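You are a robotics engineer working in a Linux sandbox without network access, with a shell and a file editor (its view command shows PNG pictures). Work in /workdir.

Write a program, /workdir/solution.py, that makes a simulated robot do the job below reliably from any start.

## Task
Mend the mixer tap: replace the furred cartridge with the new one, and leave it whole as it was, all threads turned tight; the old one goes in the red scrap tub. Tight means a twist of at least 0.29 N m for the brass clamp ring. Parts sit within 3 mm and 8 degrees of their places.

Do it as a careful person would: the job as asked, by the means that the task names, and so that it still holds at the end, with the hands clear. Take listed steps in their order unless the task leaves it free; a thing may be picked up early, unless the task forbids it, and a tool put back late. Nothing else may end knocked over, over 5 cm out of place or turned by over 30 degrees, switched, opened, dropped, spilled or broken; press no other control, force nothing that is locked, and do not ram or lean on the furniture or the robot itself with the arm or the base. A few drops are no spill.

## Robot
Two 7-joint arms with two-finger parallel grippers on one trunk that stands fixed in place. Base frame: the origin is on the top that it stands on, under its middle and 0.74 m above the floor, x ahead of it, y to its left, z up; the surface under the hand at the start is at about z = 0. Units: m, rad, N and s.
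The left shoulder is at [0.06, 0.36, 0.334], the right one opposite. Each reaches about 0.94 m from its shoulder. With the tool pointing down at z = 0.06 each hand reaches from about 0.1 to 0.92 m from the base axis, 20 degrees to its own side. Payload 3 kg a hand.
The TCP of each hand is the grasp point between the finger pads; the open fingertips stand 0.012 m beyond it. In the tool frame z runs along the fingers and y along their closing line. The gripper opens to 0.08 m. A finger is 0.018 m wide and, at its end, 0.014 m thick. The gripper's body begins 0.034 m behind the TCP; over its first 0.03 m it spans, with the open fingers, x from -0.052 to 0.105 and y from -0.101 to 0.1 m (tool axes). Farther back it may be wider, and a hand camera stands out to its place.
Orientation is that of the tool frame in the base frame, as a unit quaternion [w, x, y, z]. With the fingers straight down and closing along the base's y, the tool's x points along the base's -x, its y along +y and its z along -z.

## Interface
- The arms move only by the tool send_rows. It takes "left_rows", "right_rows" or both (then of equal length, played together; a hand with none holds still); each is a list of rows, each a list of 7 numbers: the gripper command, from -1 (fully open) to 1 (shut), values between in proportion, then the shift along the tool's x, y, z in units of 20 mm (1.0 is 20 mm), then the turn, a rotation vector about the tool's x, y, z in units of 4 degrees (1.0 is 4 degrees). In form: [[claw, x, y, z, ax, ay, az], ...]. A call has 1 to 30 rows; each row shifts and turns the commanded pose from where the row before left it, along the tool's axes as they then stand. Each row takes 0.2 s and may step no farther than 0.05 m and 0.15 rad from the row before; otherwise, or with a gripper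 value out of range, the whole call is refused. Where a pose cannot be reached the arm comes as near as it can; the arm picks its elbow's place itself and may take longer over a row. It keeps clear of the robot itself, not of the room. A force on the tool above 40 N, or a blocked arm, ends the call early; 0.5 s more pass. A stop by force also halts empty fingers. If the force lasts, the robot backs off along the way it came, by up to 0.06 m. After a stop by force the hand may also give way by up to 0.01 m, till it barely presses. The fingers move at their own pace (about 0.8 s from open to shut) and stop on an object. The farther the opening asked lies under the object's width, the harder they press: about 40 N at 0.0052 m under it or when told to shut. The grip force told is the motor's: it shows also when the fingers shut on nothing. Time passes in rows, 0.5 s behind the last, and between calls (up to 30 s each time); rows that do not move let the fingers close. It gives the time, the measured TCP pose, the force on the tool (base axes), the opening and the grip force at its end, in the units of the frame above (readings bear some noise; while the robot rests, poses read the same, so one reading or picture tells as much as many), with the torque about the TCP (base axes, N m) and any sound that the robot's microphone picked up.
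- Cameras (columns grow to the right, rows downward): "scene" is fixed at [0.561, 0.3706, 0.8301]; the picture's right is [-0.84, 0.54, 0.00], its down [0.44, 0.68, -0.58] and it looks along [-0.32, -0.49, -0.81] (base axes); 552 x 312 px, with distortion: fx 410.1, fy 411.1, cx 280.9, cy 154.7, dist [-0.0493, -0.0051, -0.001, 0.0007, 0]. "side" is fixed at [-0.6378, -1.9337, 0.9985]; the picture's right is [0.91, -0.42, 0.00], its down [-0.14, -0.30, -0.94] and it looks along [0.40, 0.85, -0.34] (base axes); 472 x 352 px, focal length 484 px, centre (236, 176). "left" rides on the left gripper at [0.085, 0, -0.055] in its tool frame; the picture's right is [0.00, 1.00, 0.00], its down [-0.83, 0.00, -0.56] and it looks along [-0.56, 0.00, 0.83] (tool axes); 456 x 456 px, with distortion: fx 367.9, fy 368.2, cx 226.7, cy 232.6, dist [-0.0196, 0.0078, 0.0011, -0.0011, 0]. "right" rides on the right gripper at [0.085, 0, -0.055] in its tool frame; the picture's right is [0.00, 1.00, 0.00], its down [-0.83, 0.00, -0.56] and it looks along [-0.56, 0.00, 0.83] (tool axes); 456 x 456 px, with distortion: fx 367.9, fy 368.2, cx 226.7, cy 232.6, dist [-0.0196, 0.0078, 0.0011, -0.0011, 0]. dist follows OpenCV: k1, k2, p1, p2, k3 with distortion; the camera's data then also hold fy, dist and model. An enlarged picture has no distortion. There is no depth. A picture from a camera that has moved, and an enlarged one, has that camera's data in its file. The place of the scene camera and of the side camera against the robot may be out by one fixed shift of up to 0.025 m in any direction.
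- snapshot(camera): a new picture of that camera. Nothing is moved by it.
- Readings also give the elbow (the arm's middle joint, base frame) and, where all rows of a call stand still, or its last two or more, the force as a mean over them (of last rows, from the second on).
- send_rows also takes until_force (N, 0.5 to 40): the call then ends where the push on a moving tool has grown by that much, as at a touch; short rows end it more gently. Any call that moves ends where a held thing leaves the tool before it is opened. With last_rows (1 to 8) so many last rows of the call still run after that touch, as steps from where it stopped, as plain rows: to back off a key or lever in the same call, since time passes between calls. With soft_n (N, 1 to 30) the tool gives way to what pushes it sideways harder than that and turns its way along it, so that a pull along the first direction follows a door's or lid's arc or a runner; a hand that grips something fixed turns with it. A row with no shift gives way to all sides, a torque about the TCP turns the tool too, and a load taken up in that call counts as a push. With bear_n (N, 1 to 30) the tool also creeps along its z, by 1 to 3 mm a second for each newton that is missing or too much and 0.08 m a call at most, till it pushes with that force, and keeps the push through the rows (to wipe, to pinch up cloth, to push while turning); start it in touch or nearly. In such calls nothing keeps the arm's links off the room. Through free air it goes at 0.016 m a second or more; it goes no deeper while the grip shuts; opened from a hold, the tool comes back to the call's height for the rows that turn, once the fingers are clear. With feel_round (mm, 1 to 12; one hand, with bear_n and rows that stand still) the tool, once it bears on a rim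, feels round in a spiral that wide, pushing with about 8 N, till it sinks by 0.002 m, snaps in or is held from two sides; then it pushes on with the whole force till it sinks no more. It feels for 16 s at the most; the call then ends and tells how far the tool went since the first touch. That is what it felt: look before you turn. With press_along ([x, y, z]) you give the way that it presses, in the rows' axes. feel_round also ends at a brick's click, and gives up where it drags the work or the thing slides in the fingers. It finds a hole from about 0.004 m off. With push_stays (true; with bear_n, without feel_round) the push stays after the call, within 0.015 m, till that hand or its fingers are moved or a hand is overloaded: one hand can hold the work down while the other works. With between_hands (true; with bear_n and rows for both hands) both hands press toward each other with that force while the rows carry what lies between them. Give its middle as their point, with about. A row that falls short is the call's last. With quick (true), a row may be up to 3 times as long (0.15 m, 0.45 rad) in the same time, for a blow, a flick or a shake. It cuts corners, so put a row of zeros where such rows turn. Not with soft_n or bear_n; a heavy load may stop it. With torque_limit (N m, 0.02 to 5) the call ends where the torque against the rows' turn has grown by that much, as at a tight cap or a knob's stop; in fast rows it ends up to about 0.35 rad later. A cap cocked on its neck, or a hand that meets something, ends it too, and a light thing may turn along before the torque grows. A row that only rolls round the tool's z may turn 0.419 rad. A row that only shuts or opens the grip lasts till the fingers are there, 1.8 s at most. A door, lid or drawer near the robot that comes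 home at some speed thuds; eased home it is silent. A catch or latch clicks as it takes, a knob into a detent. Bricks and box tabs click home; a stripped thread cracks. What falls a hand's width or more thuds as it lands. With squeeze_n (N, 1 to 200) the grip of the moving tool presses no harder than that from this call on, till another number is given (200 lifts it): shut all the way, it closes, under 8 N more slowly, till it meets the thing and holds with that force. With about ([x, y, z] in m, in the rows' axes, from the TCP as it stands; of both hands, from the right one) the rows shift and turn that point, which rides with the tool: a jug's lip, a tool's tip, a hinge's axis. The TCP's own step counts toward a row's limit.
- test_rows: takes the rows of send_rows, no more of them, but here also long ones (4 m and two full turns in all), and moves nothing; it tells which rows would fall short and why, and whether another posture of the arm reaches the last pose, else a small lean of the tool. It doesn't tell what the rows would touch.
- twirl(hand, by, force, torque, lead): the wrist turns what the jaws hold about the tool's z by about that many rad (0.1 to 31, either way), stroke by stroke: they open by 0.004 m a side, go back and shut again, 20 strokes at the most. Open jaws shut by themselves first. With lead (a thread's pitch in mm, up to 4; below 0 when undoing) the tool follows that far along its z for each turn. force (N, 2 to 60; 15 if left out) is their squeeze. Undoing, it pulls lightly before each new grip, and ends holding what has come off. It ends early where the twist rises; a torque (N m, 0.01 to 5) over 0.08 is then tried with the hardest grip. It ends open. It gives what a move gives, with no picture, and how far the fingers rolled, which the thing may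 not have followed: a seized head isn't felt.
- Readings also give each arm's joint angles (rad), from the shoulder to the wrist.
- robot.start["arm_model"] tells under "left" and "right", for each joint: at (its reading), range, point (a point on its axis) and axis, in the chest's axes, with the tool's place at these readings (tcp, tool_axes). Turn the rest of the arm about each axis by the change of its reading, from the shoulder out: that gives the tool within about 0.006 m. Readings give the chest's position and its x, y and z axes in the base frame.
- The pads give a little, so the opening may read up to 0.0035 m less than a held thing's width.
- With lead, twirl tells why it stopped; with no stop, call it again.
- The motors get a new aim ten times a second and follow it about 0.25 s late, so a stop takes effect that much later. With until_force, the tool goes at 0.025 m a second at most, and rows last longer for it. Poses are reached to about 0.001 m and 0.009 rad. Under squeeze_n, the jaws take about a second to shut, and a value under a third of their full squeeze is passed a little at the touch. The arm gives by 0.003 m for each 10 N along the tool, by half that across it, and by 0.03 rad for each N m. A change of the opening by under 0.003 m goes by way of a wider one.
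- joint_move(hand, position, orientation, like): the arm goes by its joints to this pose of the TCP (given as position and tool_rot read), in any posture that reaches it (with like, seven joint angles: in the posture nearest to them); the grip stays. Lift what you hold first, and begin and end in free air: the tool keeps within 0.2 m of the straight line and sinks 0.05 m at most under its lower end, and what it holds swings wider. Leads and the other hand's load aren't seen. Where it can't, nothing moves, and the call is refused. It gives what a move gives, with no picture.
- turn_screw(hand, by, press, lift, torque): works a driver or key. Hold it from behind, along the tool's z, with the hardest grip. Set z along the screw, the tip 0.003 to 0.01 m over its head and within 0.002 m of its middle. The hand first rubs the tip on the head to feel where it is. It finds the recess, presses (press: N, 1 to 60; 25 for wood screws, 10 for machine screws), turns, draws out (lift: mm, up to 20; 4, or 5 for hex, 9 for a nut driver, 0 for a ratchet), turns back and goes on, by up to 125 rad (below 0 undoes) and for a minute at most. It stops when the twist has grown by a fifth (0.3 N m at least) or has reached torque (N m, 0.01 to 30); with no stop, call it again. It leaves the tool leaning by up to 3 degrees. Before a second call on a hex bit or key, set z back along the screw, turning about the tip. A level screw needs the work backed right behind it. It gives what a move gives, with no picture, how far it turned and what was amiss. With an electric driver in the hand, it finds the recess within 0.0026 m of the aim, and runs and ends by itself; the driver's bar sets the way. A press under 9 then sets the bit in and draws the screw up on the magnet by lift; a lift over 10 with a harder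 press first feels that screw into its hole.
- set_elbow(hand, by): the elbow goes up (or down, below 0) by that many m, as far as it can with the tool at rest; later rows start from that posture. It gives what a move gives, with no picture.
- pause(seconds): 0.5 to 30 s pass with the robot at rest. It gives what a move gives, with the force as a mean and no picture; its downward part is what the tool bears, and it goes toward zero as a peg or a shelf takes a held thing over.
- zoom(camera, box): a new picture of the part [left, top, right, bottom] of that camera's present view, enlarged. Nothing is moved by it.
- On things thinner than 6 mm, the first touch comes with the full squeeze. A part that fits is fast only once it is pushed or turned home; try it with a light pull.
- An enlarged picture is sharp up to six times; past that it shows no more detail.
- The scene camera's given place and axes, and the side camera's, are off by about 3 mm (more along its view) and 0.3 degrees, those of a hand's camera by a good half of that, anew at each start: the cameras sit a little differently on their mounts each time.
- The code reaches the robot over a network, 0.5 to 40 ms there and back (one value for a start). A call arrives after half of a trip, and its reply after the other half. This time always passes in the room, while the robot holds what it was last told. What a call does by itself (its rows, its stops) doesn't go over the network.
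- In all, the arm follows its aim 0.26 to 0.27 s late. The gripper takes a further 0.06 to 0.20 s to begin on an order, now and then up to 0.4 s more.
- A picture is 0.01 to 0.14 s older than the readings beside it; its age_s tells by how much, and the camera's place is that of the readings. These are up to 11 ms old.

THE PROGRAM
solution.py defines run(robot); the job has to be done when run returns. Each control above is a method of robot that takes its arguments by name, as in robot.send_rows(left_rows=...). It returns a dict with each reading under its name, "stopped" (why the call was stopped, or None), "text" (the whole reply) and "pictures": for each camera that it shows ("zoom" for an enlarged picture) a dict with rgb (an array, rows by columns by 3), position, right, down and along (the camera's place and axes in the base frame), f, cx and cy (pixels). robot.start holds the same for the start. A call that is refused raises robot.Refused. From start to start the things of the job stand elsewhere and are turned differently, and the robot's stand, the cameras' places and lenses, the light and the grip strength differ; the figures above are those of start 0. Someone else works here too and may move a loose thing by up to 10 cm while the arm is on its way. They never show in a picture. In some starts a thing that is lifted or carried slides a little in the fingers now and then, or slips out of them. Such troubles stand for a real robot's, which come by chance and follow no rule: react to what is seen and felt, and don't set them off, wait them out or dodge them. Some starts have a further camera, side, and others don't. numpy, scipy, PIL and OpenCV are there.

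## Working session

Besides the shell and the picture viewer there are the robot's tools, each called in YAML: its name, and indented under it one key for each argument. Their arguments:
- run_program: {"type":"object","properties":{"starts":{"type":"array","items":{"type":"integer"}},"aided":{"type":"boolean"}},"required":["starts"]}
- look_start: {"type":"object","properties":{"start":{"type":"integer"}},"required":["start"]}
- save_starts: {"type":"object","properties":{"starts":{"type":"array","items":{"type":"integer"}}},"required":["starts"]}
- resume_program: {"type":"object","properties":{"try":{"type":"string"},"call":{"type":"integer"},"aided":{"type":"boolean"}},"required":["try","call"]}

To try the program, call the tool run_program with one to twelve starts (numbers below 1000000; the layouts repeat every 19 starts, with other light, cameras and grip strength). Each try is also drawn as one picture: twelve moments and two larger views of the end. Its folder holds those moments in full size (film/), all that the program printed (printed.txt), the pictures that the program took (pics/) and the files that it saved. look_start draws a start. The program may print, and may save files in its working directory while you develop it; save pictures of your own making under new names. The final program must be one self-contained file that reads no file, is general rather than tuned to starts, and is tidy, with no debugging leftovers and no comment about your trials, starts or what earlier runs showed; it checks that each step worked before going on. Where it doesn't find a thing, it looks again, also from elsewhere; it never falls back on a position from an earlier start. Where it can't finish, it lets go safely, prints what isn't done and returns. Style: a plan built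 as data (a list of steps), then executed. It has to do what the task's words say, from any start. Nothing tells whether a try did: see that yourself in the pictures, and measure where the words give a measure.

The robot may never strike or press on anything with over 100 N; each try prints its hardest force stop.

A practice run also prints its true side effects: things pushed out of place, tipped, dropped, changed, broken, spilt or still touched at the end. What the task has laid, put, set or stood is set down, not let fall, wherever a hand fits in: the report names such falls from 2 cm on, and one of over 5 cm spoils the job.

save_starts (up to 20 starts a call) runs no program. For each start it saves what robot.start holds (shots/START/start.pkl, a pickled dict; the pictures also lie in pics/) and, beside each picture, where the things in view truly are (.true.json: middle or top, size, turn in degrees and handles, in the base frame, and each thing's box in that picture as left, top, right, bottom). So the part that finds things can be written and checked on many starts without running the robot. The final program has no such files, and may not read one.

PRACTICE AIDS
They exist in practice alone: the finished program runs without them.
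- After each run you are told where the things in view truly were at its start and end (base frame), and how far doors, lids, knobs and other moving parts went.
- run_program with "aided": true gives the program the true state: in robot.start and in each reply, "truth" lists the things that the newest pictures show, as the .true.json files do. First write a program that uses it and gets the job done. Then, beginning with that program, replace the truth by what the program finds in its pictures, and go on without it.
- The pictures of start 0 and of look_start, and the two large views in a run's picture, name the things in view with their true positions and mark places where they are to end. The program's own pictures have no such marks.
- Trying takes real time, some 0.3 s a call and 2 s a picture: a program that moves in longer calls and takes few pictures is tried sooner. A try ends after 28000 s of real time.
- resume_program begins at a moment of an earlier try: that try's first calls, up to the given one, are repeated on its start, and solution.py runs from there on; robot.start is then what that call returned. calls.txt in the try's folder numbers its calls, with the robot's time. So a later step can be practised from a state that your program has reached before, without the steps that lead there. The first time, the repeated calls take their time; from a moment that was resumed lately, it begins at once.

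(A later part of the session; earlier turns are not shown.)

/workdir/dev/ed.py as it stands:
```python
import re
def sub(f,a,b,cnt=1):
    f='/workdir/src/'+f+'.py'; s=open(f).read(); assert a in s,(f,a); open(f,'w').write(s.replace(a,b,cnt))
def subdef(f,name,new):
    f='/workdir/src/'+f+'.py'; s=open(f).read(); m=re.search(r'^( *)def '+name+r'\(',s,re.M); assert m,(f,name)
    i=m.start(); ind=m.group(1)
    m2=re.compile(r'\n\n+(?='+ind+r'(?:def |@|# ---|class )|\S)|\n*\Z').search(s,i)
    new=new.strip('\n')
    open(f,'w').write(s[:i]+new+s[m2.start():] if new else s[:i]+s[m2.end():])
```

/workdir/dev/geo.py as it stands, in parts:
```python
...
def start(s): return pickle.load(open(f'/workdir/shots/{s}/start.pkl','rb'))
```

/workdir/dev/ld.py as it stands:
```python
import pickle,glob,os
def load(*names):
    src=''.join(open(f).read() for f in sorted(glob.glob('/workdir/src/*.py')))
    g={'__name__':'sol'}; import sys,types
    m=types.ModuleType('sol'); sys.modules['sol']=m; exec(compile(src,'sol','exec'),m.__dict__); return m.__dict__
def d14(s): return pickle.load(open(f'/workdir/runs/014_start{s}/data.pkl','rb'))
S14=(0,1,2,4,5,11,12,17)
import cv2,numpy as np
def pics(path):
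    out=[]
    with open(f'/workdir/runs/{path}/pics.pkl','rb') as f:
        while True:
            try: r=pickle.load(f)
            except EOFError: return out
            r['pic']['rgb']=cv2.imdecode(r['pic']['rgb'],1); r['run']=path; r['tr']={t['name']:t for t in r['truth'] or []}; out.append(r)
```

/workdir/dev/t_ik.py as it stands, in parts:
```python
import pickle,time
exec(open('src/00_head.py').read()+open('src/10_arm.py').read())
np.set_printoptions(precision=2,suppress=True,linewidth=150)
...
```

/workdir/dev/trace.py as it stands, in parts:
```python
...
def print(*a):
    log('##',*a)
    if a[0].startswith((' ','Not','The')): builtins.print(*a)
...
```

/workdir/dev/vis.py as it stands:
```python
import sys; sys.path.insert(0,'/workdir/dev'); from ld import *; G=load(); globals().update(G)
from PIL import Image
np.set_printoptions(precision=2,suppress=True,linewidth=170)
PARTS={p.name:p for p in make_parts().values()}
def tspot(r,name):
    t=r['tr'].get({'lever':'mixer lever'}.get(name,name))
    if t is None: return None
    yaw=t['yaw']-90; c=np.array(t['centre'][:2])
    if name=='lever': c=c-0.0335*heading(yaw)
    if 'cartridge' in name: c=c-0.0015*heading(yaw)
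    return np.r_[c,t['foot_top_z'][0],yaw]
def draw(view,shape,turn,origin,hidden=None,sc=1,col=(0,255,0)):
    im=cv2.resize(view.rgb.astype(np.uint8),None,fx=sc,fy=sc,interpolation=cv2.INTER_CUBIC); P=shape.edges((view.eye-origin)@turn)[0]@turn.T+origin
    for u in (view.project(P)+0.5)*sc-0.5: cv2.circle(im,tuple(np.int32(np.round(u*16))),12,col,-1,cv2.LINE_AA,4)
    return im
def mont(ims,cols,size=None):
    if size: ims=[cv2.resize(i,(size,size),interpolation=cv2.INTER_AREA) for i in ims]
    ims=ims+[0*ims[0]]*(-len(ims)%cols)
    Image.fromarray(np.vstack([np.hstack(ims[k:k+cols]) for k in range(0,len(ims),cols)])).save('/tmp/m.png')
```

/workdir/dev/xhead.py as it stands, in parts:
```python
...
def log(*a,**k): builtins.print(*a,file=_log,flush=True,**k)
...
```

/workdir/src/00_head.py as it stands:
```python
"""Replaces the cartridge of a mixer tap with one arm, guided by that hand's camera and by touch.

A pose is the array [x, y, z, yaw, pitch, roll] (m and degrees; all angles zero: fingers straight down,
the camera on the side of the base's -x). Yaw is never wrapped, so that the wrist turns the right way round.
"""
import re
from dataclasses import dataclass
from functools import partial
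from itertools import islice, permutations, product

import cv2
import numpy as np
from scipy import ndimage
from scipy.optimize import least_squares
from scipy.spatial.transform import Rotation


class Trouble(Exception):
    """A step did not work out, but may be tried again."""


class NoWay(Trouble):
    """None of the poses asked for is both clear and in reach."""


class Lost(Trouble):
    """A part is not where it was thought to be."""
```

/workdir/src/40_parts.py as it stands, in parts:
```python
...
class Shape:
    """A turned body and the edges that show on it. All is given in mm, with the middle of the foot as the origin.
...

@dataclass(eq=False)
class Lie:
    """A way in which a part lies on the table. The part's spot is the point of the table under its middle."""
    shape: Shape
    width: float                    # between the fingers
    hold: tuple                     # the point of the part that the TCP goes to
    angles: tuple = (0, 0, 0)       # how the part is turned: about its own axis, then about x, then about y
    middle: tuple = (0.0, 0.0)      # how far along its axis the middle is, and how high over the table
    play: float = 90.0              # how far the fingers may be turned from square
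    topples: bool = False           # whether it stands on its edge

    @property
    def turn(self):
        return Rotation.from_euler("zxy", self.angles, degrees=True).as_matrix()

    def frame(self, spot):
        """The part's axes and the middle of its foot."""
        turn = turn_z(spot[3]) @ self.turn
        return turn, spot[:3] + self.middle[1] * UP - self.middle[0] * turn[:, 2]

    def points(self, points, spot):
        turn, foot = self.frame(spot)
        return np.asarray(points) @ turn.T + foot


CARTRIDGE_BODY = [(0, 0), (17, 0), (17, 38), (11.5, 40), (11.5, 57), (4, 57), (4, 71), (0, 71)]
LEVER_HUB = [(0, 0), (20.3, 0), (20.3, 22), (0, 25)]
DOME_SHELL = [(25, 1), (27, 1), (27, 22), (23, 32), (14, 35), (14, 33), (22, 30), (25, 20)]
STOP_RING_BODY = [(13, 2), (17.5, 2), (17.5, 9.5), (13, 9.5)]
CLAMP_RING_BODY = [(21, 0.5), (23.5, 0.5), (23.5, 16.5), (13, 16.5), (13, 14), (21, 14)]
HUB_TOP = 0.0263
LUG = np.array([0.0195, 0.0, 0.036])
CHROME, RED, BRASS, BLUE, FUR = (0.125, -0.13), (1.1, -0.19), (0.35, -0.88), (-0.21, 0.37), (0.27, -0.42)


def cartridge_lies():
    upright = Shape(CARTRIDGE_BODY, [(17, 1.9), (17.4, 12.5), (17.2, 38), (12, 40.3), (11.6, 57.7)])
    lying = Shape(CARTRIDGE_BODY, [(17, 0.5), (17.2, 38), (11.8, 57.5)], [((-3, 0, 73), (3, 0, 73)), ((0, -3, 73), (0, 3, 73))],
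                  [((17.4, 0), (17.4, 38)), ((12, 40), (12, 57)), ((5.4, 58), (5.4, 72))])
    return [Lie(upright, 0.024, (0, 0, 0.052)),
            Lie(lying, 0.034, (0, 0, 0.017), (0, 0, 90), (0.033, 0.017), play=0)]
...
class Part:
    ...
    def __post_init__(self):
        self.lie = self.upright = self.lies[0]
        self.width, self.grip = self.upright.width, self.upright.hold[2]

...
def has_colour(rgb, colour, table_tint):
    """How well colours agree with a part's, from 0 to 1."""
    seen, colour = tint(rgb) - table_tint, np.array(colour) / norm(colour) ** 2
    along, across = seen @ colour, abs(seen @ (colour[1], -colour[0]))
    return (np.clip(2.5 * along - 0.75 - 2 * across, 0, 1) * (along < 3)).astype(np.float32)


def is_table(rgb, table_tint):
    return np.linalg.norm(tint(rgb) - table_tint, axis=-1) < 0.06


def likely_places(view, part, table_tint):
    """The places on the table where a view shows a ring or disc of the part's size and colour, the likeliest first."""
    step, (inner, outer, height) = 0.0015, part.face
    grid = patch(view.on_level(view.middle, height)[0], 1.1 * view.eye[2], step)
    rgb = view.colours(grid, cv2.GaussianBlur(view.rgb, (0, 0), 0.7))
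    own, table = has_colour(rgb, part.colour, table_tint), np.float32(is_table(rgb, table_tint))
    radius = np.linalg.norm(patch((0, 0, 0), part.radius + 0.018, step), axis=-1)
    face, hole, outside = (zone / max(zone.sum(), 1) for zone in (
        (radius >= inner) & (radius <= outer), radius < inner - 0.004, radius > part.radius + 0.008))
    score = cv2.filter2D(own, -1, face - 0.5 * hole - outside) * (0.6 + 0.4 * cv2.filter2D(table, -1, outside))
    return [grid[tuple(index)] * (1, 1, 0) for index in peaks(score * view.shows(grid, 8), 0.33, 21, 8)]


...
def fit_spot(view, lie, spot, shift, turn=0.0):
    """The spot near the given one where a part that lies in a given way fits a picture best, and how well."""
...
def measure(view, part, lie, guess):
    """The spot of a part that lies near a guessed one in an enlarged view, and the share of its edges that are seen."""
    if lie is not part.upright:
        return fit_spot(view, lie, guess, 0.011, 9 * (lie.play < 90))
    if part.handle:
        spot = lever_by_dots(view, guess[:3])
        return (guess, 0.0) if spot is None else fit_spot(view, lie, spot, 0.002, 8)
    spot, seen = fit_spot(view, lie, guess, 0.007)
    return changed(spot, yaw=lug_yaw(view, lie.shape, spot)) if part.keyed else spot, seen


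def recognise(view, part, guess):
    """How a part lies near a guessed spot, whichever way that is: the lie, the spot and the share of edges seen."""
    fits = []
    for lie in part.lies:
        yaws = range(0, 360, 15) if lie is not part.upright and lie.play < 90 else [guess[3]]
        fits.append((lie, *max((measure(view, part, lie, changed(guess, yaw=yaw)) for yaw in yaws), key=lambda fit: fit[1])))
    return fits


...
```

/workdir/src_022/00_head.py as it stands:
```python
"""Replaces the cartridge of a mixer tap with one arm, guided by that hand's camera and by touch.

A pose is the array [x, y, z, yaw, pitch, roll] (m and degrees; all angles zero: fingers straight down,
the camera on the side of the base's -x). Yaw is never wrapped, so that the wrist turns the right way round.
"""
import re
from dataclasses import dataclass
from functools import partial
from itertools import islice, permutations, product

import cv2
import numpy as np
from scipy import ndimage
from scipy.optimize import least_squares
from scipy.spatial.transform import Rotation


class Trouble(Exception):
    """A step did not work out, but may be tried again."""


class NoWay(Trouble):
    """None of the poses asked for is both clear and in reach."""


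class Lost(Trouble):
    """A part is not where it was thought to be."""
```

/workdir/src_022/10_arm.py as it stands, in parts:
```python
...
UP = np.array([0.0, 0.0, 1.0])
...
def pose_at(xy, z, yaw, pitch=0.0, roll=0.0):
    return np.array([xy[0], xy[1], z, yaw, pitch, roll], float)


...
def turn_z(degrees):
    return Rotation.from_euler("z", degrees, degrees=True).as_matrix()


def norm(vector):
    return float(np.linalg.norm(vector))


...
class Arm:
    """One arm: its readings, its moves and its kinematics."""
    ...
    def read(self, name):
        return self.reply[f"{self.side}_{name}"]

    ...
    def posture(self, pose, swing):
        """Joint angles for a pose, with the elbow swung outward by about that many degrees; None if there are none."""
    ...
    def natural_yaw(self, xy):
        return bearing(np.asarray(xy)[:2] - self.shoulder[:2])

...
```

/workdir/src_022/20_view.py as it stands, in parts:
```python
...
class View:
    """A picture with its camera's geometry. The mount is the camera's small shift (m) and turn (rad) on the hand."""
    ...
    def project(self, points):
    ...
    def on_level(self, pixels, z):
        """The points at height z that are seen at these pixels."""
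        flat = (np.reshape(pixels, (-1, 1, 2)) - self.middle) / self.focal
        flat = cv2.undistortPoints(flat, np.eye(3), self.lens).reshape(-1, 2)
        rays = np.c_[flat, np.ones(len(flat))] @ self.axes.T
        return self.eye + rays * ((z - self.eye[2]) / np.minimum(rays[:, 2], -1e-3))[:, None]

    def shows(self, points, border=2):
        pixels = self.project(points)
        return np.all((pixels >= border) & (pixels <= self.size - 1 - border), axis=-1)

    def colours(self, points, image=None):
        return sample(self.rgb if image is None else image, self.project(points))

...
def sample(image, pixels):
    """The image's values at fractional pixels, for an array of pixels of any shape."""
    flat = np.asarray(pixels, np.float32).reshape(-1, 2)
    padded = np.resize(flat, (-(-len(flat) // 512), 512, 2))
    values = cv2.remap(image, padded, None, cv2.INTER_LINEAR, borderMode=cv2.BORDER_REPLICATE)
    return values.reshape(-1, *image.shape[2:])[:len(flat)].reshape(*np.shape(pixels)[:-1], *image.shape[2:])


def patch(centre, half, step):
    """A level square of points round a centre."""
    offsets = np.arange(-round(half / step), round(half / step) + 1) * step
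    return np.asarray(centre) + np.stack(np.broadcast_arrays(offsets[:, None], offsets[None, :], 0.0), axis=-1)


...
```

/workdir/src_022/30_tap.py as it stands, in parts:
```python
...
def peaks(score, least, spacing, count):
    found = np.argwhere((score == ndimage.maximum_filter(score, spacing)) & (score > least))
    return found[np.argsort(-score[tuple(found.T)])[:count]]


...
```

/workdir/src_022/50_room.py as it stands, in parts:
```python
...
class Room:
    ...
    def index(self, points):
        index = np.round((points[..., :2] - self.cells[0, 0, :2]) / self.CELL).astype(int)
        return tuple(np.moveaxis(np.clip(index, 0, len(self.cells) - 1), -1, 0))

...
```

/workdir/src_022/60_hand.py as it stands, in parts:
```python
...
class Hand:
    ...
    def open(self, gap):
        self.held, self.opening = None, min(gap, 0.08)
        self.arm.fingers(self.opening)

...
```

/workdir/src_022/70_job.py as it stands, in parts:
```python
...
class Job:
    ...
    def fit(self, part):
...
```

```bash
cd /workdir && cat dev/x2.py; python3 - <<'E'
import pickle,collections
A=pickle.load(open('/tmp/F.pkl','rb'))
seen=set()
for r in A:
    n=r['tag'][7:]; t=r['tr'].get({'lever':'mixer lever'}.get(n,n))
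    if t and (r['run'],n) not in seen:
        seen.add((r['run'],n)); print(r['run'],n,t['tilt'],t['centre'])
E
```

```text
import random
def run(robot):
    rb=_Robot(robot); job=Job(rb); hand,arm,room=job.hand,job.arm,job.room
    rng=random.Random(int(1e4*robot.start['left_position'][0]))
    def drop(part,turn=0):
        spots=list(islice(job.free_spots(part,0),25)); rng.shuffle(spots)
        hand.rise(OVER_TAP); hand.go_to_hub()
        for s in spots:
            p=s[-1]
            if room.strange[room.index(p[:3]+patch((0,0,0),0.06,0.02))].max()>0: continue
            for yaw in (-170,-140,-200,-110):
                pose=pose_at(p,rng.uniform(0.17,0.2),yaw+rng.uniform(-15,15),rng.choice((70,95,115,120,125)))
                back=pose[:3]-np.outer((0.1,0.2,0.3),axes(pose)[:,2])
                if room.clearance(back-(0,0,0.08))[1]>0 or room.clearance(back-(0,0,0.08))[0]<0.03: continue
                q=arm.posture(pose,35)
                if q is not None and arm.jump(changed(pose,z=0.32),q):
                    arm.send(arm.rows(subdivide([arm.aim,pose],0.03,5))); hand.open(0.08); arm.hold_still(4); arm.send(arm.rows(subdivide([pose,changed(pose,z=0.32)],0.03,5)))
                    h=pose_at(HUBS[0],0.32,arm.natural_yaw(HUBS[0])); arm.jump(h,arm.posture(h,35))
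                    part.place,part.spot='table',np.r_[p[:2],0,0]; log('DROPPED',part.name,pose); room.avoid(p); return
        log('NO DROP'); real(part)
    real=job.set_down; job.set_down=drop
    for name,action,part in PLAN[:6]: log(name,carry_out(job,action,part))
    for k in ('old cartridge','new cartridge'):
        try: job.fetch(job.parts[k]); drop(job.parts[k])
        except Trouble as e: log(e)
    _tag[0]='wide'
    for v in hand.views(): pass
    for part in job.parts.values():
        t=_T.get(_NAMES.get(part.name,part.name)); log('LIES',part.name,t)
        if t is None or t['centre'][2]<0: continue
        c=np.array(t['centre']); _tag[0]='fallen '+part.name
        for h,turn in ((0.36,0),(0.42,-60),(0.25,30)):
            try: hand.zoom(hand.look_down_on(c,h,turn),c,0.07 if part.handle else 0.05)
            except Trouble as e: log(e)
025_start0 lever 0 [0.511, 0.356, 0.017]
025_start0 chrome dome 104 [0.16, 0.425, 0.027]
025_start0 red stop ring 180 [0.607, 0.238, 0.005]
025_start0 brass clamp ring 0 [0.371, 0.215, 0.008]
025_start0 furred cartridge 90 [0.22, 0.114, 0.018]
025_start0 new cartridge 0 [0.253, -0.088, 0.036]
025_start3 lever 0 [0.467, 0.266, 0.017]
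025_start3 chrome dome 0 [0.204, -0.104, 0.017]
025_start3 red stop ring 0 [0.239, 0.114, 0.005]
025_start3 brass clamp ring 180 [0.295, 0.125, 0.008]
025_start3 furred cartridge 0 [0.279, -0.159, 0.036]
025_start3 new cartridge 90 [0.158, -0.091, 0.019]
025_start5 lever 90 [0.384, -0.11, 0.017]
025_start5 chrome dome 16 [0.266, 0.166, 0.024]
025_start5 red stop ring 180 [0.299, 0.304, 0.005]
025_start5 brass clamp ring 180 [0.122, -0.041, 0.008]
025_start5 furred cartridge 90 [0.365, -0.053, 0.019]
025_start5 new cartridge 0 [0.138, -0.079, 0.036]
025_start7 lever 0 [0.476, 0.209, 0.017]
025_start7 chrome dome 0 [0.331, 0.278, 0.017]
025_start7 red stop ring 180 [0.316, 0.133, 0.005]
025_start7 brass clamp ring 0 [0.28, -0.16, 0.008]
025_start7 furred cartridge 90 [0.435, 0.376, 0.017]
025_start7 new cartridge 90 [0.212, 0.093, 0.017]
025_start9 lever 90 [0.543, 0.247, 0.017]
025_start9 chrome dome 0 [0.404, 0.212, 0.017]
025_start9 red stop ring 90 [0.42, 0.117, 0.018]
025_start9 brass clamp ring 0 [0.1, 0.04, 0.008]
025_start9 furred cartridge 90 [0.199, -0.078, 0.017]
025_start9 new cartridge 0 [0.492, -0.057, 0.036]
025_start1 lever 90 [0.358, 0.343, 0.017]
025_start1 chrome dome 0 [0.268, -0.064, 0.017]
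025_start1 red stop ring 0 [0.3, -0.22, 0.005]
025_start1 brass clamp ring 180 [0.364, 0.162, 0.008]
025_start1 furred cartridge 90 [0.134, -0.03, 0.019]
025_start1 new cartridge 90 [0.393, -0.237, 0.018]
025_start10 lever 90 [0.448, 0.26, 0.017]
025_start10 chrome dome 0 [0.501, 0.085, 0.02]
025_start10 furred cartridge 90 [0.181, -0.062, 0.017]
025_start10 new cartridge 19 [0.184, -0.073, 0.266]
025_start12 lever 176 [0.305, 0.165, 0.012]
025_start12 chrome dome 0 [0.355, 0.202, 0.017]
025_start12 red stop ring 0 [0.359, -0.18, 0.005]
025_start12 brass clamp ring 180 [0.151, 0.012, 0.008]
025_start12 furred cartridge 90 [0.174, 0.298, 0.017]
025_start12 new cartridge 0 [0.278, -0.179, 0.036]
```

```bash
cd /workdir && for r in 021_start0 021_start12; do echo == $r; grep -n "##" runs/$r/log.txt | tail -14 | cut -c1-150; ls runs/$r; grep -i -A12 "at the end\|truly" runs/$r/*.txt | grep -i lever | head -5 | cut -c1-250; done; python3 - <<'E'
import sys; sys.path.insert(0,'/workdir/dev')
from ld import pics
for run in ('021_start0','021_start12'):
    P=pics(run)
    for r in P[-30:]:
        t=r['tr'].get('mixer lever')
        if t: last=t
    print(run,last)
E
grep -h "SLID" <(python3 dev/sm.py 021; python3 dev/sm.py 022) | cut -c1-170
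```

```text
== 021_start0
177:[196 270s] ## fit the new cartridge
204:[226 311s] ## set the brass clamp ring on its thread
228:[253 349s] ## tighten the brass clamp ring
331:[356 474s] ##   tightened to 0.38 N m
337:[362 480s] ## fit the red stop ring
361:[389 516s] ## fit the chrome dome
385:[416 555s] ## fit the lever
400:[432 575s] ##   the lever has left the fingers
474:[486 612s] ##   the lever is nowhere to be seen
546:[538 651s] ##   the lever is nowhere to be seen
618:[590 688s] ##   the lever is nowhere to be seen
690:[642 726s] ##   the lever is nowhere to be seen
762:[694 763s] ##   the lever is nowhere to be seen
765:[696 766s] ## Not done: fit the lever; take the hand away
calls.txt
film
film.png
log.txt
pics
pics.pkl
printed.txt
solution.py
== 021_start12
180:[200 265s] ## fit the new cartridge
204:[227 301s] ## set the brass clamp ring on its thread
232:[258 342s] ## tighten the brass clamp ring
382:[408 505s] ##   tightened to 0.42 N m
388:[414 510s] ## fit the red stop ring
412:[441 545s] ## fit the chrome dome
437:[469 583s] ## fit the lever
450:[483 600s] ##   the lever has left the fingers
467:[500 615s] ##   the fingers did not find the lever
475:[508 624s] ##   the fingers did not find the lever
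483:[516 634s] ##   the fingers did not find the lever
491:[524 644s] ##   the fingers did not find the lever
499:[532 653s] ##   the fingers did not find the lever
504:[536 659s] ## Not done: fit the lever; take the hand away
calls.txt
film
film.png
log.txt
pics
pics.pkl
printed.txt
solution.py
021_start0 {'name': 'mixer lever', 'centre': [0.65, 0.285, 0.012], 'size': [0.042, 0.109, 0.033], 'yaw': -98.0, 'tilt': 176, 'foot_top_z': [-0.008, 0.033]}
021_start12 {'name': 'mixer lever', 'centre': [0.484, 0.171, 0.017], 'size': [0.042, 0.109, 0.033], 'yaw': 171.0, 'tilt': 0, 'foot_top_z': [0.0, 0.033]}
   SLID [184 256s] measure_in_hand furred cartridge shift [-1.   0.   2.8] seen 0.92 true [ 0.4 -1.4  2.2] 2.5 tilt 0
   SLID [220 259s] measure_in_hand brass clamp ring shift [-0.8  0.   1.8] seen 1.0 true [-0.2 -0.3  2.1] 108.6 tilt 0
   SLID [285 331s] measure_in_hand new cartridge shift [-1.7  0.   1.2] seen 0.76 true [1.2 0.4 7.5] 0.3 tilt 0
   SLID [340 401s] measure_in_hand brass clamp ring shift [0. 0. 2.] seen 1.0 true [-0.   0.5  2.6] 108.0 tilt 0
   SLID [465 564s] measure_in_hand chrome dome shift [-2.7  0.   0.8] seen 0.84 true [-1.4  0.1  2.4] -1.5 tilt 2
   SLID [356 294s] measure_in_hand new cartridge shift [2.4 0.  1.7] seen 0.86 true [-0.6 -0.   5.5] 2.2 tilt 0
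   SLID [365 309s] measure_in_hand new cartridge shift [-5.6  0.   6. ] seen 0.93 true [-3.2  0.6  3.3] 2.1 tilt 1
   SLID [1295 391s] measure_in_hand new cartridge shift [0.1 0.  2.4] seen 0.91 true [1.4 0.8 3.6] 0.7 tilt 0
   SLID [51 69s] measure_in_hand lever shift [-3.1  0.   6.3] seen 0.43 true [ 1.2  0.4 47.8] 9.2 tilt 20
   SLID [59 84s] measure_in_hand lever shift [-2.7  0.  11.7] seen 0.48 true [ 2.  -0.1 45.6] 8.9 tilt 18
   SLID [67 99s] measure_in_hand lever shift [-2.4  0.   4.1] seen 0.42 true [ 2.4  0.1 42.4] 9.4 tilt 15
   SLID [75 118s] measure_in_hand lever shift [ 0.1  0.  -1.6] seen 0.63 true [ 3.3  0.5 37.3] 8.6 tilt 12
   SLID [83 135s] measure_in_hand lever shift [1.  0.  4.3] seen 0.44 true [ 4.   0.2 28.4] 9.3 tilt 7
   SLID [89 145s] measure_in_hand lever shift [-2.  0.  5.] seen 0.51 true [ 4.8  0.8 20.3] 9.1 tilt 1
   SLID [101 160s] measure_in_hand lever shift [-2.2  0.   5.3] seen 0.41 true [ 5.4  0.2 18.3] 8.8 tilt 0
   SLID [117 180s] measure_in_hand lever shift [-0.7  0.   4.6] seen 0.42 true [ 5.4  0.4 17.4] 9.0 tilt 0
   SLID [129 198s] measure_in_hand lever shift [-2.1  0.   7.7] seen 0.67 true [ 5.6 -0.  17.6] 9.1 tilt 0
   SLID [209 217s] measure_in_hand lever shift [ 1.   0.  -3.1] seen 0.68 true [ 5.4  0.5 22.8] 9.2 tilt 3
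   SLID [323 239s] measure_in_hand lever shift [-3.5  0.   8.5] seen 0.48 true [ 5.6 -0.1 17.6] 9.3 tilt 0
   SLID [90 54s] measure_in_hand lever shift [ 3.7  0.  -2.6] seen 0.71 true [-1.   0.7  0.8] 0.3 tilt 0
   SLID [110 83s] measure_in_hand chrome dome shift [-5.9  0.   2.5] seen 0.67 true [-1.2 -0.1  0.4] -0.1 tilt 0
   SLID [523 591s] measure_in_hand red stop ring shift [-0.5  0.   0.3] seen 0.81 true [-3.1  0.3  2.9] 1.1 tilt 1
   SLID [536 605s] measure_in_hand red stop ring shift [-2.8  0.   2.5] seen 0.83 true [-2.6 -0.1  3.7] 1.1 tilt 2
   SLID [564 634s] measure_in_hand chrome dome shift [ 0.3  0.  -0.2] seen 0.73 true [ 0.1 -0.   0.2] -0.0 tilt 0
   SLID [603 684s] measure_in_hand lever shift [ 0.8  0.  -1.1] seen 0.79 true [-3.7  0.1  3.5] 1.0 tilt 1
   SLID [635 718s] measure_in_hand lever shift [-2.4  0.   2.1] seen 0.72 true [-1.1 -0.6  0.3] 0.1 tilt 0
   SLID [205 271s] measure_in_hand furred cartridge shift [-3.9  0.   3.2] seen 0.9 true [0.1 1.2 1.5] 2.8 tilt 3
   SLID [63 82s] measure_in_hand chrome dome shift [-1.3  0.   0.5] seen 0.74 true [-0.1  0.6  0. ] -0.1 tilt 0
```

```bash
cd /workdir && cat > /tmp/reach.py <<'E'
exec(open('dev/vis.py').read())
class R: start=pickle.load(open('/workdir/shots/0/start.pkl','rb'))
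arm=Arm(R,'left')
print('shoulder',arm.shoulder, np.degrees(arm.low).round(),np.degrees(arm.high).round())
def ok(p):
    return any(arm.posture(p,s) is not None for s in (35,60))
for xy in [(0.2,-0.1),(0.3,-0.15),(0.25,0.05),(0.35,0.0),(0.3,0.15),(0.4,0.2),(0.5,0.3),(0.4,0.35),(0.55,0.2)]:
    nat=arm.natural_yaw(xy); s=''
    for t in range(-210,151,30):
        a=ok(pose_at(xy,0.02,nat+t,-25)); b=ok(pose_at(xy,0.025,nat+t,57)); c=ok(pose_at(xy,0.02,nat+t,0))
        s+=f' {t}:'+'.n'[a]+'.v'[c]+'.p'[b]
    print(xy,round(norm(np.array(xy)-arm.shoulder[:2]),2),s)
E
time python3 /tmp/reach.py
```

```text
shoulder [0.06 0.36 0.33] [-164.  -99. -164.    6. -164.  -33. -209.] [164.  99. 164. 174. 164. 179. 119.]
(0.2, -0.1) 0.48  -210:nvp -180:nv. -150:nvp -120:nvp -90:nvp -60:nvp -30:nvp 0:nvp 30:nvp 60:nvp 90:nvp 120:nvp 150:nv.
(0.3, -0.15) 0.56  -210:nvp -180:nv. -150:nvp -120:nvp -90:nvp -60:nvp -30:nvp 0:nvp 30:nvp 60:nvp 90:nvp 120:nvp 150:nvp
(0.25, 0.05) 0.36  -210:nv. -180:nv. -150:nvp -120:nvp -90:nvp -60:nvp -30:nvp 0:nvp 30:.vp 60:nvp 90:nvp 120:nvp 150:nv.
(0.35, 0.0) 0.46  -210:nv. -180:nv. -150:nvp -120:nvp -90:nvp -60:nvp -30:nvp 0:nvp 30:nvp 60:nvp 90:nvp 120:nvp 150:nv.
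(0.3, 0.15) 0.32  -210:nvp -180:nv. -150:nvp -120:nvp -90:nvp -60:nvp -30:nvp 0:nvp 30:.vp 60:nvp 90:nvp 120:nvp 150:nv.
(0.4, 0.2) 0.38  -210:nvp -180:nv. -150:nvp -120:nvp -90:nvp -60:nvp -30:nvp 0:nvp 30:nvp 60:nvp 90:nvp 120:nvp 150:nv.
(0.5, 0.3) 0.44  -210:nv. -180:nv. -150:nvp -120:nvp -90:nvp -60:nvp -30:nvp 0:nvp 30:nvp 60:nvp 90:nvp 120:nvp 150:nv.
(0.4, 0.35) 0.34  -210:nvp -180:nv. -150:nvp -120:nvp -90:nvp -60:nvp -30:nvp 0:nvp 30:.vp 60:nvp 90:nvp 120:nvp 150:nv.
(0.55, 0.2) 0.52  -210:nvp -180:nv. -150:nvp -120:nvp -90:nvp -60:nvp -30:nvp 0:nvp 30:nvp 60:nvp 90:nvp 120:nvp 150:nv.
real	0m30.715s
user	0m30.630s
sys	0m0.152s
```

```bash
cd /workdir && python3 - <<'E'
import re
f='src/40_parts.py'; s=open(f).read()
a=s.index('@dataclass(eq=False)\nclass Lie:'); b=s.index('@dataclass(eq=False)\nclass Part:')
s=s[:a]+'''@dataclass(eq=False)
class Lie:
    """A way in which a part lies on the table. The part's spot is the point of the table under its middle.

    A hand that has the yaw of a fallen part's spot turns it toward upright by pitching.
    """
    shape: Shape
    width: float                    # between the fingers
    grip: float                     # the height of the TCP
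    ahead: float = 0.0              # how far the TCP is from the middle
    play: float = 90.0              # how far the fingers may be turned from square
    angles: tuple = (0, 0, 0)       # how the part is turned: about its own axis, then about x, then about y
    middle: tuple = (0.0, 0.0)      # how far along its axis the middle is, and how high over the table
    tips: tuple = ()                # the hand's pitch before and after each of the turns that stand it up
    favour: float = 0.0             # what its fit to a picture counts more than those of the other lies

    @cached_property
    def turn(self):
        return Rotation.from_euler("zxy", self.angles, degrees=True).as_matrix()

    @property
    def sideways(self):
        return abs(self.turn[2, 2]) < 0.5

    def frame(self, spot):
        """The part's axes and the middle of its foot."""
        turn = turn_z(spot[3]) @ self.turn
        return turn, spot[:3] + self.middle[1] * UP - self.middle[0] * turn[:, 2]

    def points(self, points, spot):
        turn, foot = self.frame(spot)
        return np.asarray(points) @ turn.T + foot


CARTRIDGE_BODY = [(0, 0), (17, 0), (17, 38), (11.5, 40), (11.5, 57), (4, 57), (4, 71), (0, 71)]
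LEVER_HUB = [(0, 0), (20.3, 0), (20.3, 22), (0, 25)]
DOME_SHELL = [(25, 1), (27, 1), (27, 22), (23, 32), (14, 35), (14, 33), (22, 30), (25, 20)]
STOP_RING_BODY = [(13, 2), (17.5, 2), (17.5, 9.5), (13, 9.5)]
CLAMP_RING_BODY = [(21, 0.5), (23.5, 0.5), (23.5, 16.5), (13, 16.5), (13, 14), (21, 14)]
HUB_TOP = 0.0263
LUG = np.array([0.0195, 0.0, 0.036])
CHROME, RED, BRASS, BLUE, FUR = (0.125, -0.13), (1.1, -0.19), (0.35, -0.88), (-0.21, 0.37), (0.27, -0.42)
QUARTER_TURN, TOPPLE, STEEP_TOPPLE = (-25, 57), (0, 50), (0, 60)


def cartridge_lies():
    upright = Shape(CARTRIDGE_BODY, [(17, 1.9), (17.4, 12.5), (17.2, 38), (12, 40.3), (11.6, 57.7)])
    lying = Shape(CARTRIDGE_BODY, [(17, 0.5), (17.2, 38), (11.8, 57.5)],
                  [((-3, 0, 73), (3, 0, 73)), ((0, -3, 73), (0, 3, 73))],
                  [((17.4, 0), (17.4, 38)), ((12, 40), (12, 57)), ((5.4, 58), (5.4, 72))])
    return [Lie(upright, 0.024, 0.052),
            Lie(lying, 0.034, 0.018, 0.011, 0, (0, 0, -90), (0.033, 0.017), [QUARTER_TURN])]


def lever_lies():
    upright = Shape(LEVER_HUB, [(20.7, 1.7), (20.8, 23.2), (2.8, 26.3, -4, 5), (2.8, 26.3, -4, -5)],
                    [((22, y, 25.5), (84, y, 32)) for y in (-9.3, 9.3)])
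    socket = [(5, 5, 0), (-5, 5, 0), (-5, -5, 0), (5, -5, 0), (5, 5, 0)]
    inverted = Shape(LEVER_HUB, [(21, 0)], [((22, y, 15), (87, y, 28)) for y in (-9.3, 9.3)] + list(zip(socket, socket[1:])))
    lies = [Lie(upright, 0.042, 0.0145, play=35, favour=0.15),
            Lie(inverted, 0.042, 0.0285, 0.0, 0, (90, -4.2, 180), (0.0, 0.026), [QUARTER_TURN, TOPPLE])]
    for side in (1, -1):
        edges = [((22, -9 * side, low), (87, -9 * side, high)) for low, high in ((15, 28), (25.5, 32))]
        lying = Shape(LEVER_HUB, [(21, 0), (20.5, 24)], edges, [((21, 0), (21, 23))])
        lies.append(Lie(lying, 0.042, 0.024, 0.01, 0, (97.6 * side, 0, -90), (0.012, 0.021), [TOPPLE]))
    return lies


def dome_lies():
    upright = Shape(DOME_SHELL, [(27.6, 2.6), (27.8, 22.3), (23.6, 32.8), (13.4, 35.8)])
    inverted = Shape(DOME_SHELL, [(27.3, 0.5), (24.8, 0.5), (13.6, 34)])
    on_edge = Shape(DOME_SHELL, [(27.3, 0.5), (23.6, 32.5)], flanks=[((27.5, 1), (27.5, 22)), ((27.5, 22), (23.6, 32.5))])
    return [Lie(upright, 0.054, 0.019),
            Lie(inverted, 0.054, 0.024, 0.0, 90, (0, 0, 180), (0.0, 0.034), [QUARTER_TURN, STEEP_TOPPLE]),
            Lie(on_edge, 0.054, 0.029, 0.005, 0, (0, 0, -100), (0.017, 0.027), [STEEP_TOPPLE])]


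def stop_ring_lies():
    upright = Shape(STOP_RING_BODY, [(17.9, 2.1), (17.9, 10.4), (12.4, 10.1), (12.5, 2.8)])
    on_edge = Shape(STOP_RING_BODY, [(17.9, 1.2), (17.9, 10.2)], flanks=[((17.9, 1), (17.9, 10.4))])
    return [Lie(upright, 0.035, 0.0135),
            Lie(on_edge, 0.035, 0.021, 0.0, 0, (0, 0, -90), (0.0057, 0.0178), [TOPPLE])]


def clamp_ring_lies():
    upright = Shape(CLAMP_RING_BODY, [(24, 0.5), (24.5, 17), (12.7, 17.4), (12.9, 13.9)])
    inverted = Shape(CLAMP_RING_BODY, [(24, 0.3), (20.6, 0.3), (20.6, 13.5), (12.8, 13.7)])
    on_edge = Shape(CLAMP_RING_BODY, [(24, 0.3), (24, 16.7), (20.6, 0.3), (12.8, 16.7)], flanks=[((24.2, 0), (24.2, 17))])
    return [Lie(upright, 0.047, 0.0165),
            Lie(inverted, 0.047, 0.017, 0.0, 90, (0, 0, 180), (0.0, 0.0165), [QUARTER_TURN, TOPPLE], favour=0.13),
            Lie(on_edge, 0.047, 0.026, 0.0, 0, (0, 0, -90), (0.008, 0.024), [TOPPLE])]


'''+s[b:]
s=s.replace("self.upright.width, self.upright.hold[2]","self.upright.width, self.upright.grip")
open(f,'w').write(s)
f='src/00_head.py'; s=open(f).read(); s=s.replace("from functools import partial","from functools import cached_property, partial"); open(f,'w').write(s)
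E
cat > /tmp/cand.py <<'E'
exec(open('dev/vis.py').read())
A=pickle.load(open('/tmp/F.pkl','rb')); ims=[]
for a,r in zip(A,A[1:]):
    if r['kind']!='zoom': continue
    n=r['tag'][7:]; part=PARTS[n]; t=r['tr'].get({'lever':'mixer lever'}.get(n,n))
    if t is None or t['centre'][2]>0.05 or not t['tilt'] or 'cartr' in n or (t['tilt']==180): continue
    im=r['pic']['rgb'].copy(); cv2.putText(im,r['run'][9:]+' '+str(t['tilt']),(5,25),0,0.9,(0,255,0),2); ims.append(im)
print(len(ims)); mont(ims,6,260)
E
python3 /tmp/cand.py
```

```text
20
```

View /tmp/m.png

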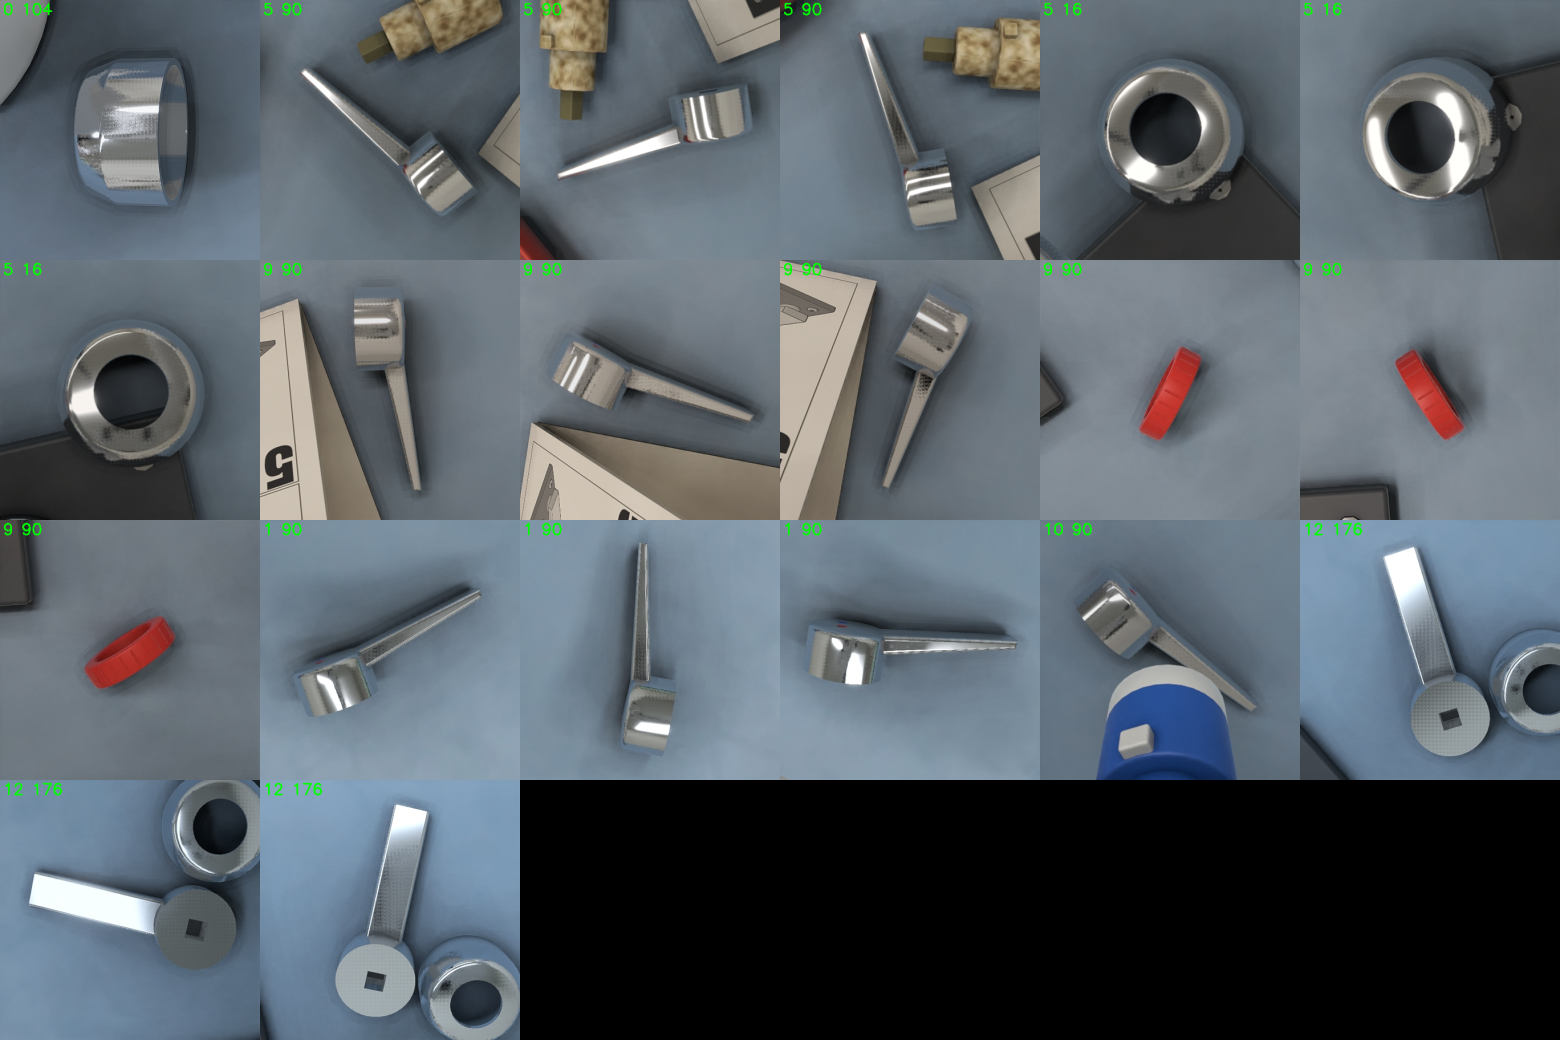

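```bash
cd /workdir && python3 - <<'E'
import sys; sys.path.insert(0,'dev')
from ed import *
subdef('40_parts','likely_places','''
def likely_places(view, part, table_tint, anyhow=False):
    """The places on the table where a view shows a ring or disc of the part's size and colour, the likeliest first.

    If the part may lie anyhow, a small patch of its colour will do.
    """
    step, (inner, outer, height) = 0.0015, part.face
    grid = patch(view.on_level(view.middle, height)[0], 1.1 * view.eye[2], step)
    rgb = view.colours(grid, cv2.GaussianBlur(view.rgb, (0, 0), 0.7))
    own, table = has_colour(rgb, part.colour, table_tint), np.float32(is_table(rgb, table_tint))
    radius = np.linalg.norm(patch((0, 0, 0), part.radius + 0.018, step), axis=-1)
    face, hole, core, outside = (zone / max(zone.sum(), 1) for zone in (
        (radius >= inner) & (radius <= outer), radius < inner - 0.004, radius < 0.011, radius > part.radius + 0.008))
    score = np.max([cv2.filter2D(own, -1, zone - outside) for zone in [face - 0.5 * hole] + anyhow * [0.8 * core]], axis=0)
    score *= view.shows(grid, 8) * (0.6 + 0.4 * cv2.filter2D(table, -1, outside))
    return [grid[tuple(index)] * (1, 1, 0) for index in peaks(score, 0.33, 21, 8)]
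''')
subdef('40_parts','recognise','''
def rough_spot(view, lie, place, reach):
    """The spot within reach of a place, at any yaw, where the edges of a lie run most like those of a picture."""
    image = np.log(cv2.GaussianBlur(view.rgb, (0, 0), 1.0) + 20)
    grain = np.sum((np.gradient(image, axis=1) + 1j * np.gradient(image, axis=0)) ** 2, axis=-1)
    grain /= abs(grain) + 0.0008
    grain = cv2.GaussianBlur(np.dstack([grain.real, grain.imag]), (0, 0), 0.0009 * view.focal[0] / norm(view.eye - place))
    places = patch(place, reach, 0.002).reshape(-1, 3)
    shifts = view.project(places + 0.02 * UP) - view.project(place + 0.02 * UP)
    fits = []
    for yaw in range(0, 360, 3 if lie.play < 90 else 360):
        turn, origin = lie.frame(np.r_[place, yaw])
        points, tangents = lie.shape.edges((view.eye - origin) @ turn)
        here, onward = (view.project((points + step * tangents) @ turn.T + origin) for step in (0.0, 1e-4))
        across = np.exp(-2j * np.angle((onward - here) @ (1j, -1)))
        scores = np.tensordot(sample(grain, here + shifts[:, None]), np.c_[across.real, -across.imag]) / len(points)
        fits.append((scores.max(), np.r_[places[scores.argmax()], yaw]))
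    return max(fits, key=lambda fit: fit[0])[1]


def recognise(view, part, place):
    """How a part lies near a place, whichever way that is: the lie, the spot and the share of edges that are seen."""
    fits = [(lie, *measure(view, part, lie, rough_spot(view, lie, place, 0.016 + part.handle / 2))) for lie in part.lies]
    return fits
''')
sub('40_parts','return fit_spot(view, lie, guess, 0.011, 9 * (lie.play < 90))','return fit_spot(view, lie, guess, 0.005, 6 * (lie.play < 90))')
E
cat > /tmp/f.py <<'E'
exec(open('dev/vis.py').read())
import time
A=pickle.load(open('/tmp/F.pkl','rb')); ims=[]; only=sys.argv[1:] 
done=set()
for a,r in zip(A,A[1:]):
    if r['kind']!='zoom' or (only and not any(o in r['tag'] for o in only)): continue
    n=r['tag'][7:]; part=PARTS[n]; t=r['tr'].get({'lever':'mixer lever'}.get(n,n))
    if t is None or t['centre'][2]>0.05: continue
    W=View(a['pic'],a['mount']); V=View(r['pic'],r['mount']); c=np.array(t['centre'])
    places=likely_places(W,part,r['tint'],True); d=[norm(p[:2]-c[:2]) for p in places]; k=[i for i,x in enumerate(d) if x<(0.05 if part.handle else 0.025)]
    if not k: print(r['run'][4:],n,t['tilt'],'NO CANDIDATE',len(d)); continue
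    k=k[0]
    t0=time.time(); fits=recognise(V,part,places[k]); lie,spot,seen=max(fits,key=lambda f:f[2]+f[0].favour)
    mid=lie.points([(0.0335*bool(part.handle),0,part.height/2)],spot)[0]
    print(r['run'][4:],n,t['tilt'],'rank',k,'/',len(d),'best',part.lies.index(lie),[round(f[2],2) for f in fits],'err',(1000*(mid-c)).round(1),round(time.time()-t0,1))
    if t['tilt'] and len(ims)<30: done.add((r['run'],n)); ims.append(draw(V,lie.shape,*lie.frame(spot)))
mont(ims,6,260)
E
python3 /tmp/f.py lever dome
```

```text
start0 lever 0 rank 0 / 8 best 0 [0.96, 0.93, 0.82, 0.83] err [-0.3 -0.1  0. ] 16.4
start0 lever 0 rank 0 / 5 best 0 [0.88, 0.88, 0.68, 0.7] err [-0.6 -0.3  0. ] 15.5
start0 lever 0 rank 0 / 4 best 0 [0.98, 0.84, 0.74, 0.83] err [-0.   0.1  0. ] 14.2
start0 chrome dome 104 rank 0 / 7 best 2 [0.58, 0.61, 0.79] err [1.8 1.3 0. ] 0.6
start3 lever 0 rank 0 / 5 best 0 [0.91, 0.82, 0.83, 0.49] err [-0.1  0.8  0. ] 14.7
start3 lever 0 rank 0 / 5 best 0 [0.98, 0.81, 0.52, 0.65] err [-0.5  0.4 -0. ] 15.7
start3 lever 0 rank 0 / 4 best 0 [0.91, 0.72, 0.7, 0.73] err [0.2 0.5 0. ] 18.6
start3 chrome dome 0 rank 1 / 8 best 0 [0.95, 0.74, 0.72] err [-0.6  0.7  0. ] 0.6
start3 chrome dome 0 NO CANDIDATE 8
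start3 chrome dome 0 rank 2 / 7 best 0 [0.93, 0.64, 0.74] err [-0.1  0.5  0. ] 0.6
start5 lever 90 rank 1 / 8 best 2 [0.0, 0.69, 0.87, 0.75] err [-3.4 -0.  -0.4] 15.2
start5 lever 90 rank 1 / 8 best 3 [0.0, 0.61, 0.85, 0.88] err [ 6.7 80.6 -0.4] 18.4
start5 lever 90 rank 2 / 6 best 2 [0.0, 0.49, 0.97, 0.5] err [ 0.3 -0.5 -0.4] 15.0
start5 chrome dome 16 rank 4 / 7 best 0 [0.78, 0.75, 0.72] err [-3.1  0.3 -7. ] 0.6
start5 chrome dome 16 rank 3 / 8 best 2 [0.68, 0.73, 0.77] err [ 3.  -1.1  3. ] 0.7
start5 chrome dome 16 rank 2 / 5 best 0 [0.74, 0.66, 0.59] err [-1.5  0.7 -7. ] 0.6
start7 lever 0 rank 1 / 8 best 0 [0.98, 0.91, 0.83, 0.82] err [0.4 0.3 0. ] 14.4
start7 lever 0 rank 0 / 8 best 0 [0.93, 0.88, 0.86, 0.76] err [ 0.3 -0.   0. ] 15.8
start7 lever 0 rank 0 / 6 best 0 [0.96, 0.83, 0.82, 0.75] err [ 0.5  0.9 -0. ] 15.6
start7 chrome dome 0 rank 1 / 8 best 0 [0.98, 0.63, 0.75] err [0.2 0.2 0. ] 0.6
start7 chrome dome 0 rank 1 / 8 best 0 [0.88, 0.66, 0.65] err [ 0.3 -0.   0. ] 0.7
start7 chrome dome 0 rank 1 / 5 best 0 [0.97, 0.56, 0.73] err [0.2 0.5 0. ] 0.6
start9 lever 90 rank 1 / 5 best 2 [0.0, 0.66, 0.93, 0.5] err [ 0.1  0.5 -0.4] 14.6
start9 lever 90 rank 2 / 7 best 2 [0.0, 0.69, 0.86, 0.67] err [ 4.7 -1.  -0.4] 15.7
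start9 lever 90 rank 0 / 4 best 2 [0.55, 0.64, 0.82, 0.7] err [-4.5  0.9 -0.4] 17.2
start9 chrome dome 0 rank 0 / 8 best 0 [0.98, 0.74, 0.7] err [ 0.4 -0.7  0. ] 0.6
start9 chrome dome 0 rank 0 / 8 best 0 [0.89, 0.61, 0.68] err [ 0.2 -0.5  0. ] 0.6
start9 chrome dome 0 rank 0 / 5 best 0 [0.98, 0.55, 0.73] err [ 0.2 -0.2  0. ] 0.6
start1 lever 90 rank 0 / 1 best 2 [0.0, 0.59, 0.96, 0.55] err [ 0.  -0.4 -0.4] 15.1
start1 lever 90 rank 0 / 3 best 2 [0.38, 0.54, 0.81, 0.74] err [-5.7  9.3 -0.4] 15.8
start1 lever 90 rank 0 / 3 best 2 [0.52, 0.68, 0.92, 0.56] err [ 0.  -0.2 -0.4] 17.1
start1 chrome dome 0 rank 1 / 6 best 0 [0.9, 0.72, 0.8] err [0.1 0.3 0. ] 0.6
start1 chrome dome 0 rank 1 / 8 best 0 [0.94, 0.66, 0.8] err [0.  0.2 0. ] 0.7
start1 chrome dome 0 rank 0 / 4 best 0 [0.95, 0.65, 0.76] err [-0.1  0.4  0. ] 0.7
start10 lever 90 rank 0 / 6 best 2 [0.31, 0.55, 0.87, 0.78] err [ 0.8 -0.  -0.4] 16.0
start10 chrome dome 0 NO CANDIDATE 6
start10 chrome dome 0 NO CANDIDATE 8
start10 chrome dome 0 NO CANDIDATE 8
start12 lever 176 rank 0 / 8 best 1 [0.0, 1.0, 0.71, 0.72] err [ 1.3 -0.5 -0.5] 17.1
start12 lever 176 rank 2 / 8 best 1 [0.0, 0.99, 0.81, 0.8] err [ 0.9 -0.6 -0.5] 19.4
start12 lever 176 rank 0 / 7 best 1 [0.0, 1.0, 0.73, 0.61] err [ 1.4 -0.6 -0.5] 14.4
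start12 chrome dome 0 rank 2 / 8 best 0 [0.97, 0.64, 0.75] err [0.5 0.  0. ] 0.6
start12 chrome dome 0 rank 3 / 8 best 0 [0.95, 0.67, 0.73] err [0.5 0.1 0. ] 0.6
start12 chrome dome 0 rank 3 / 6 best 0 [0.97, 0.67, 0.68] err [ 0.3 -0.   0. ] 0.6
```

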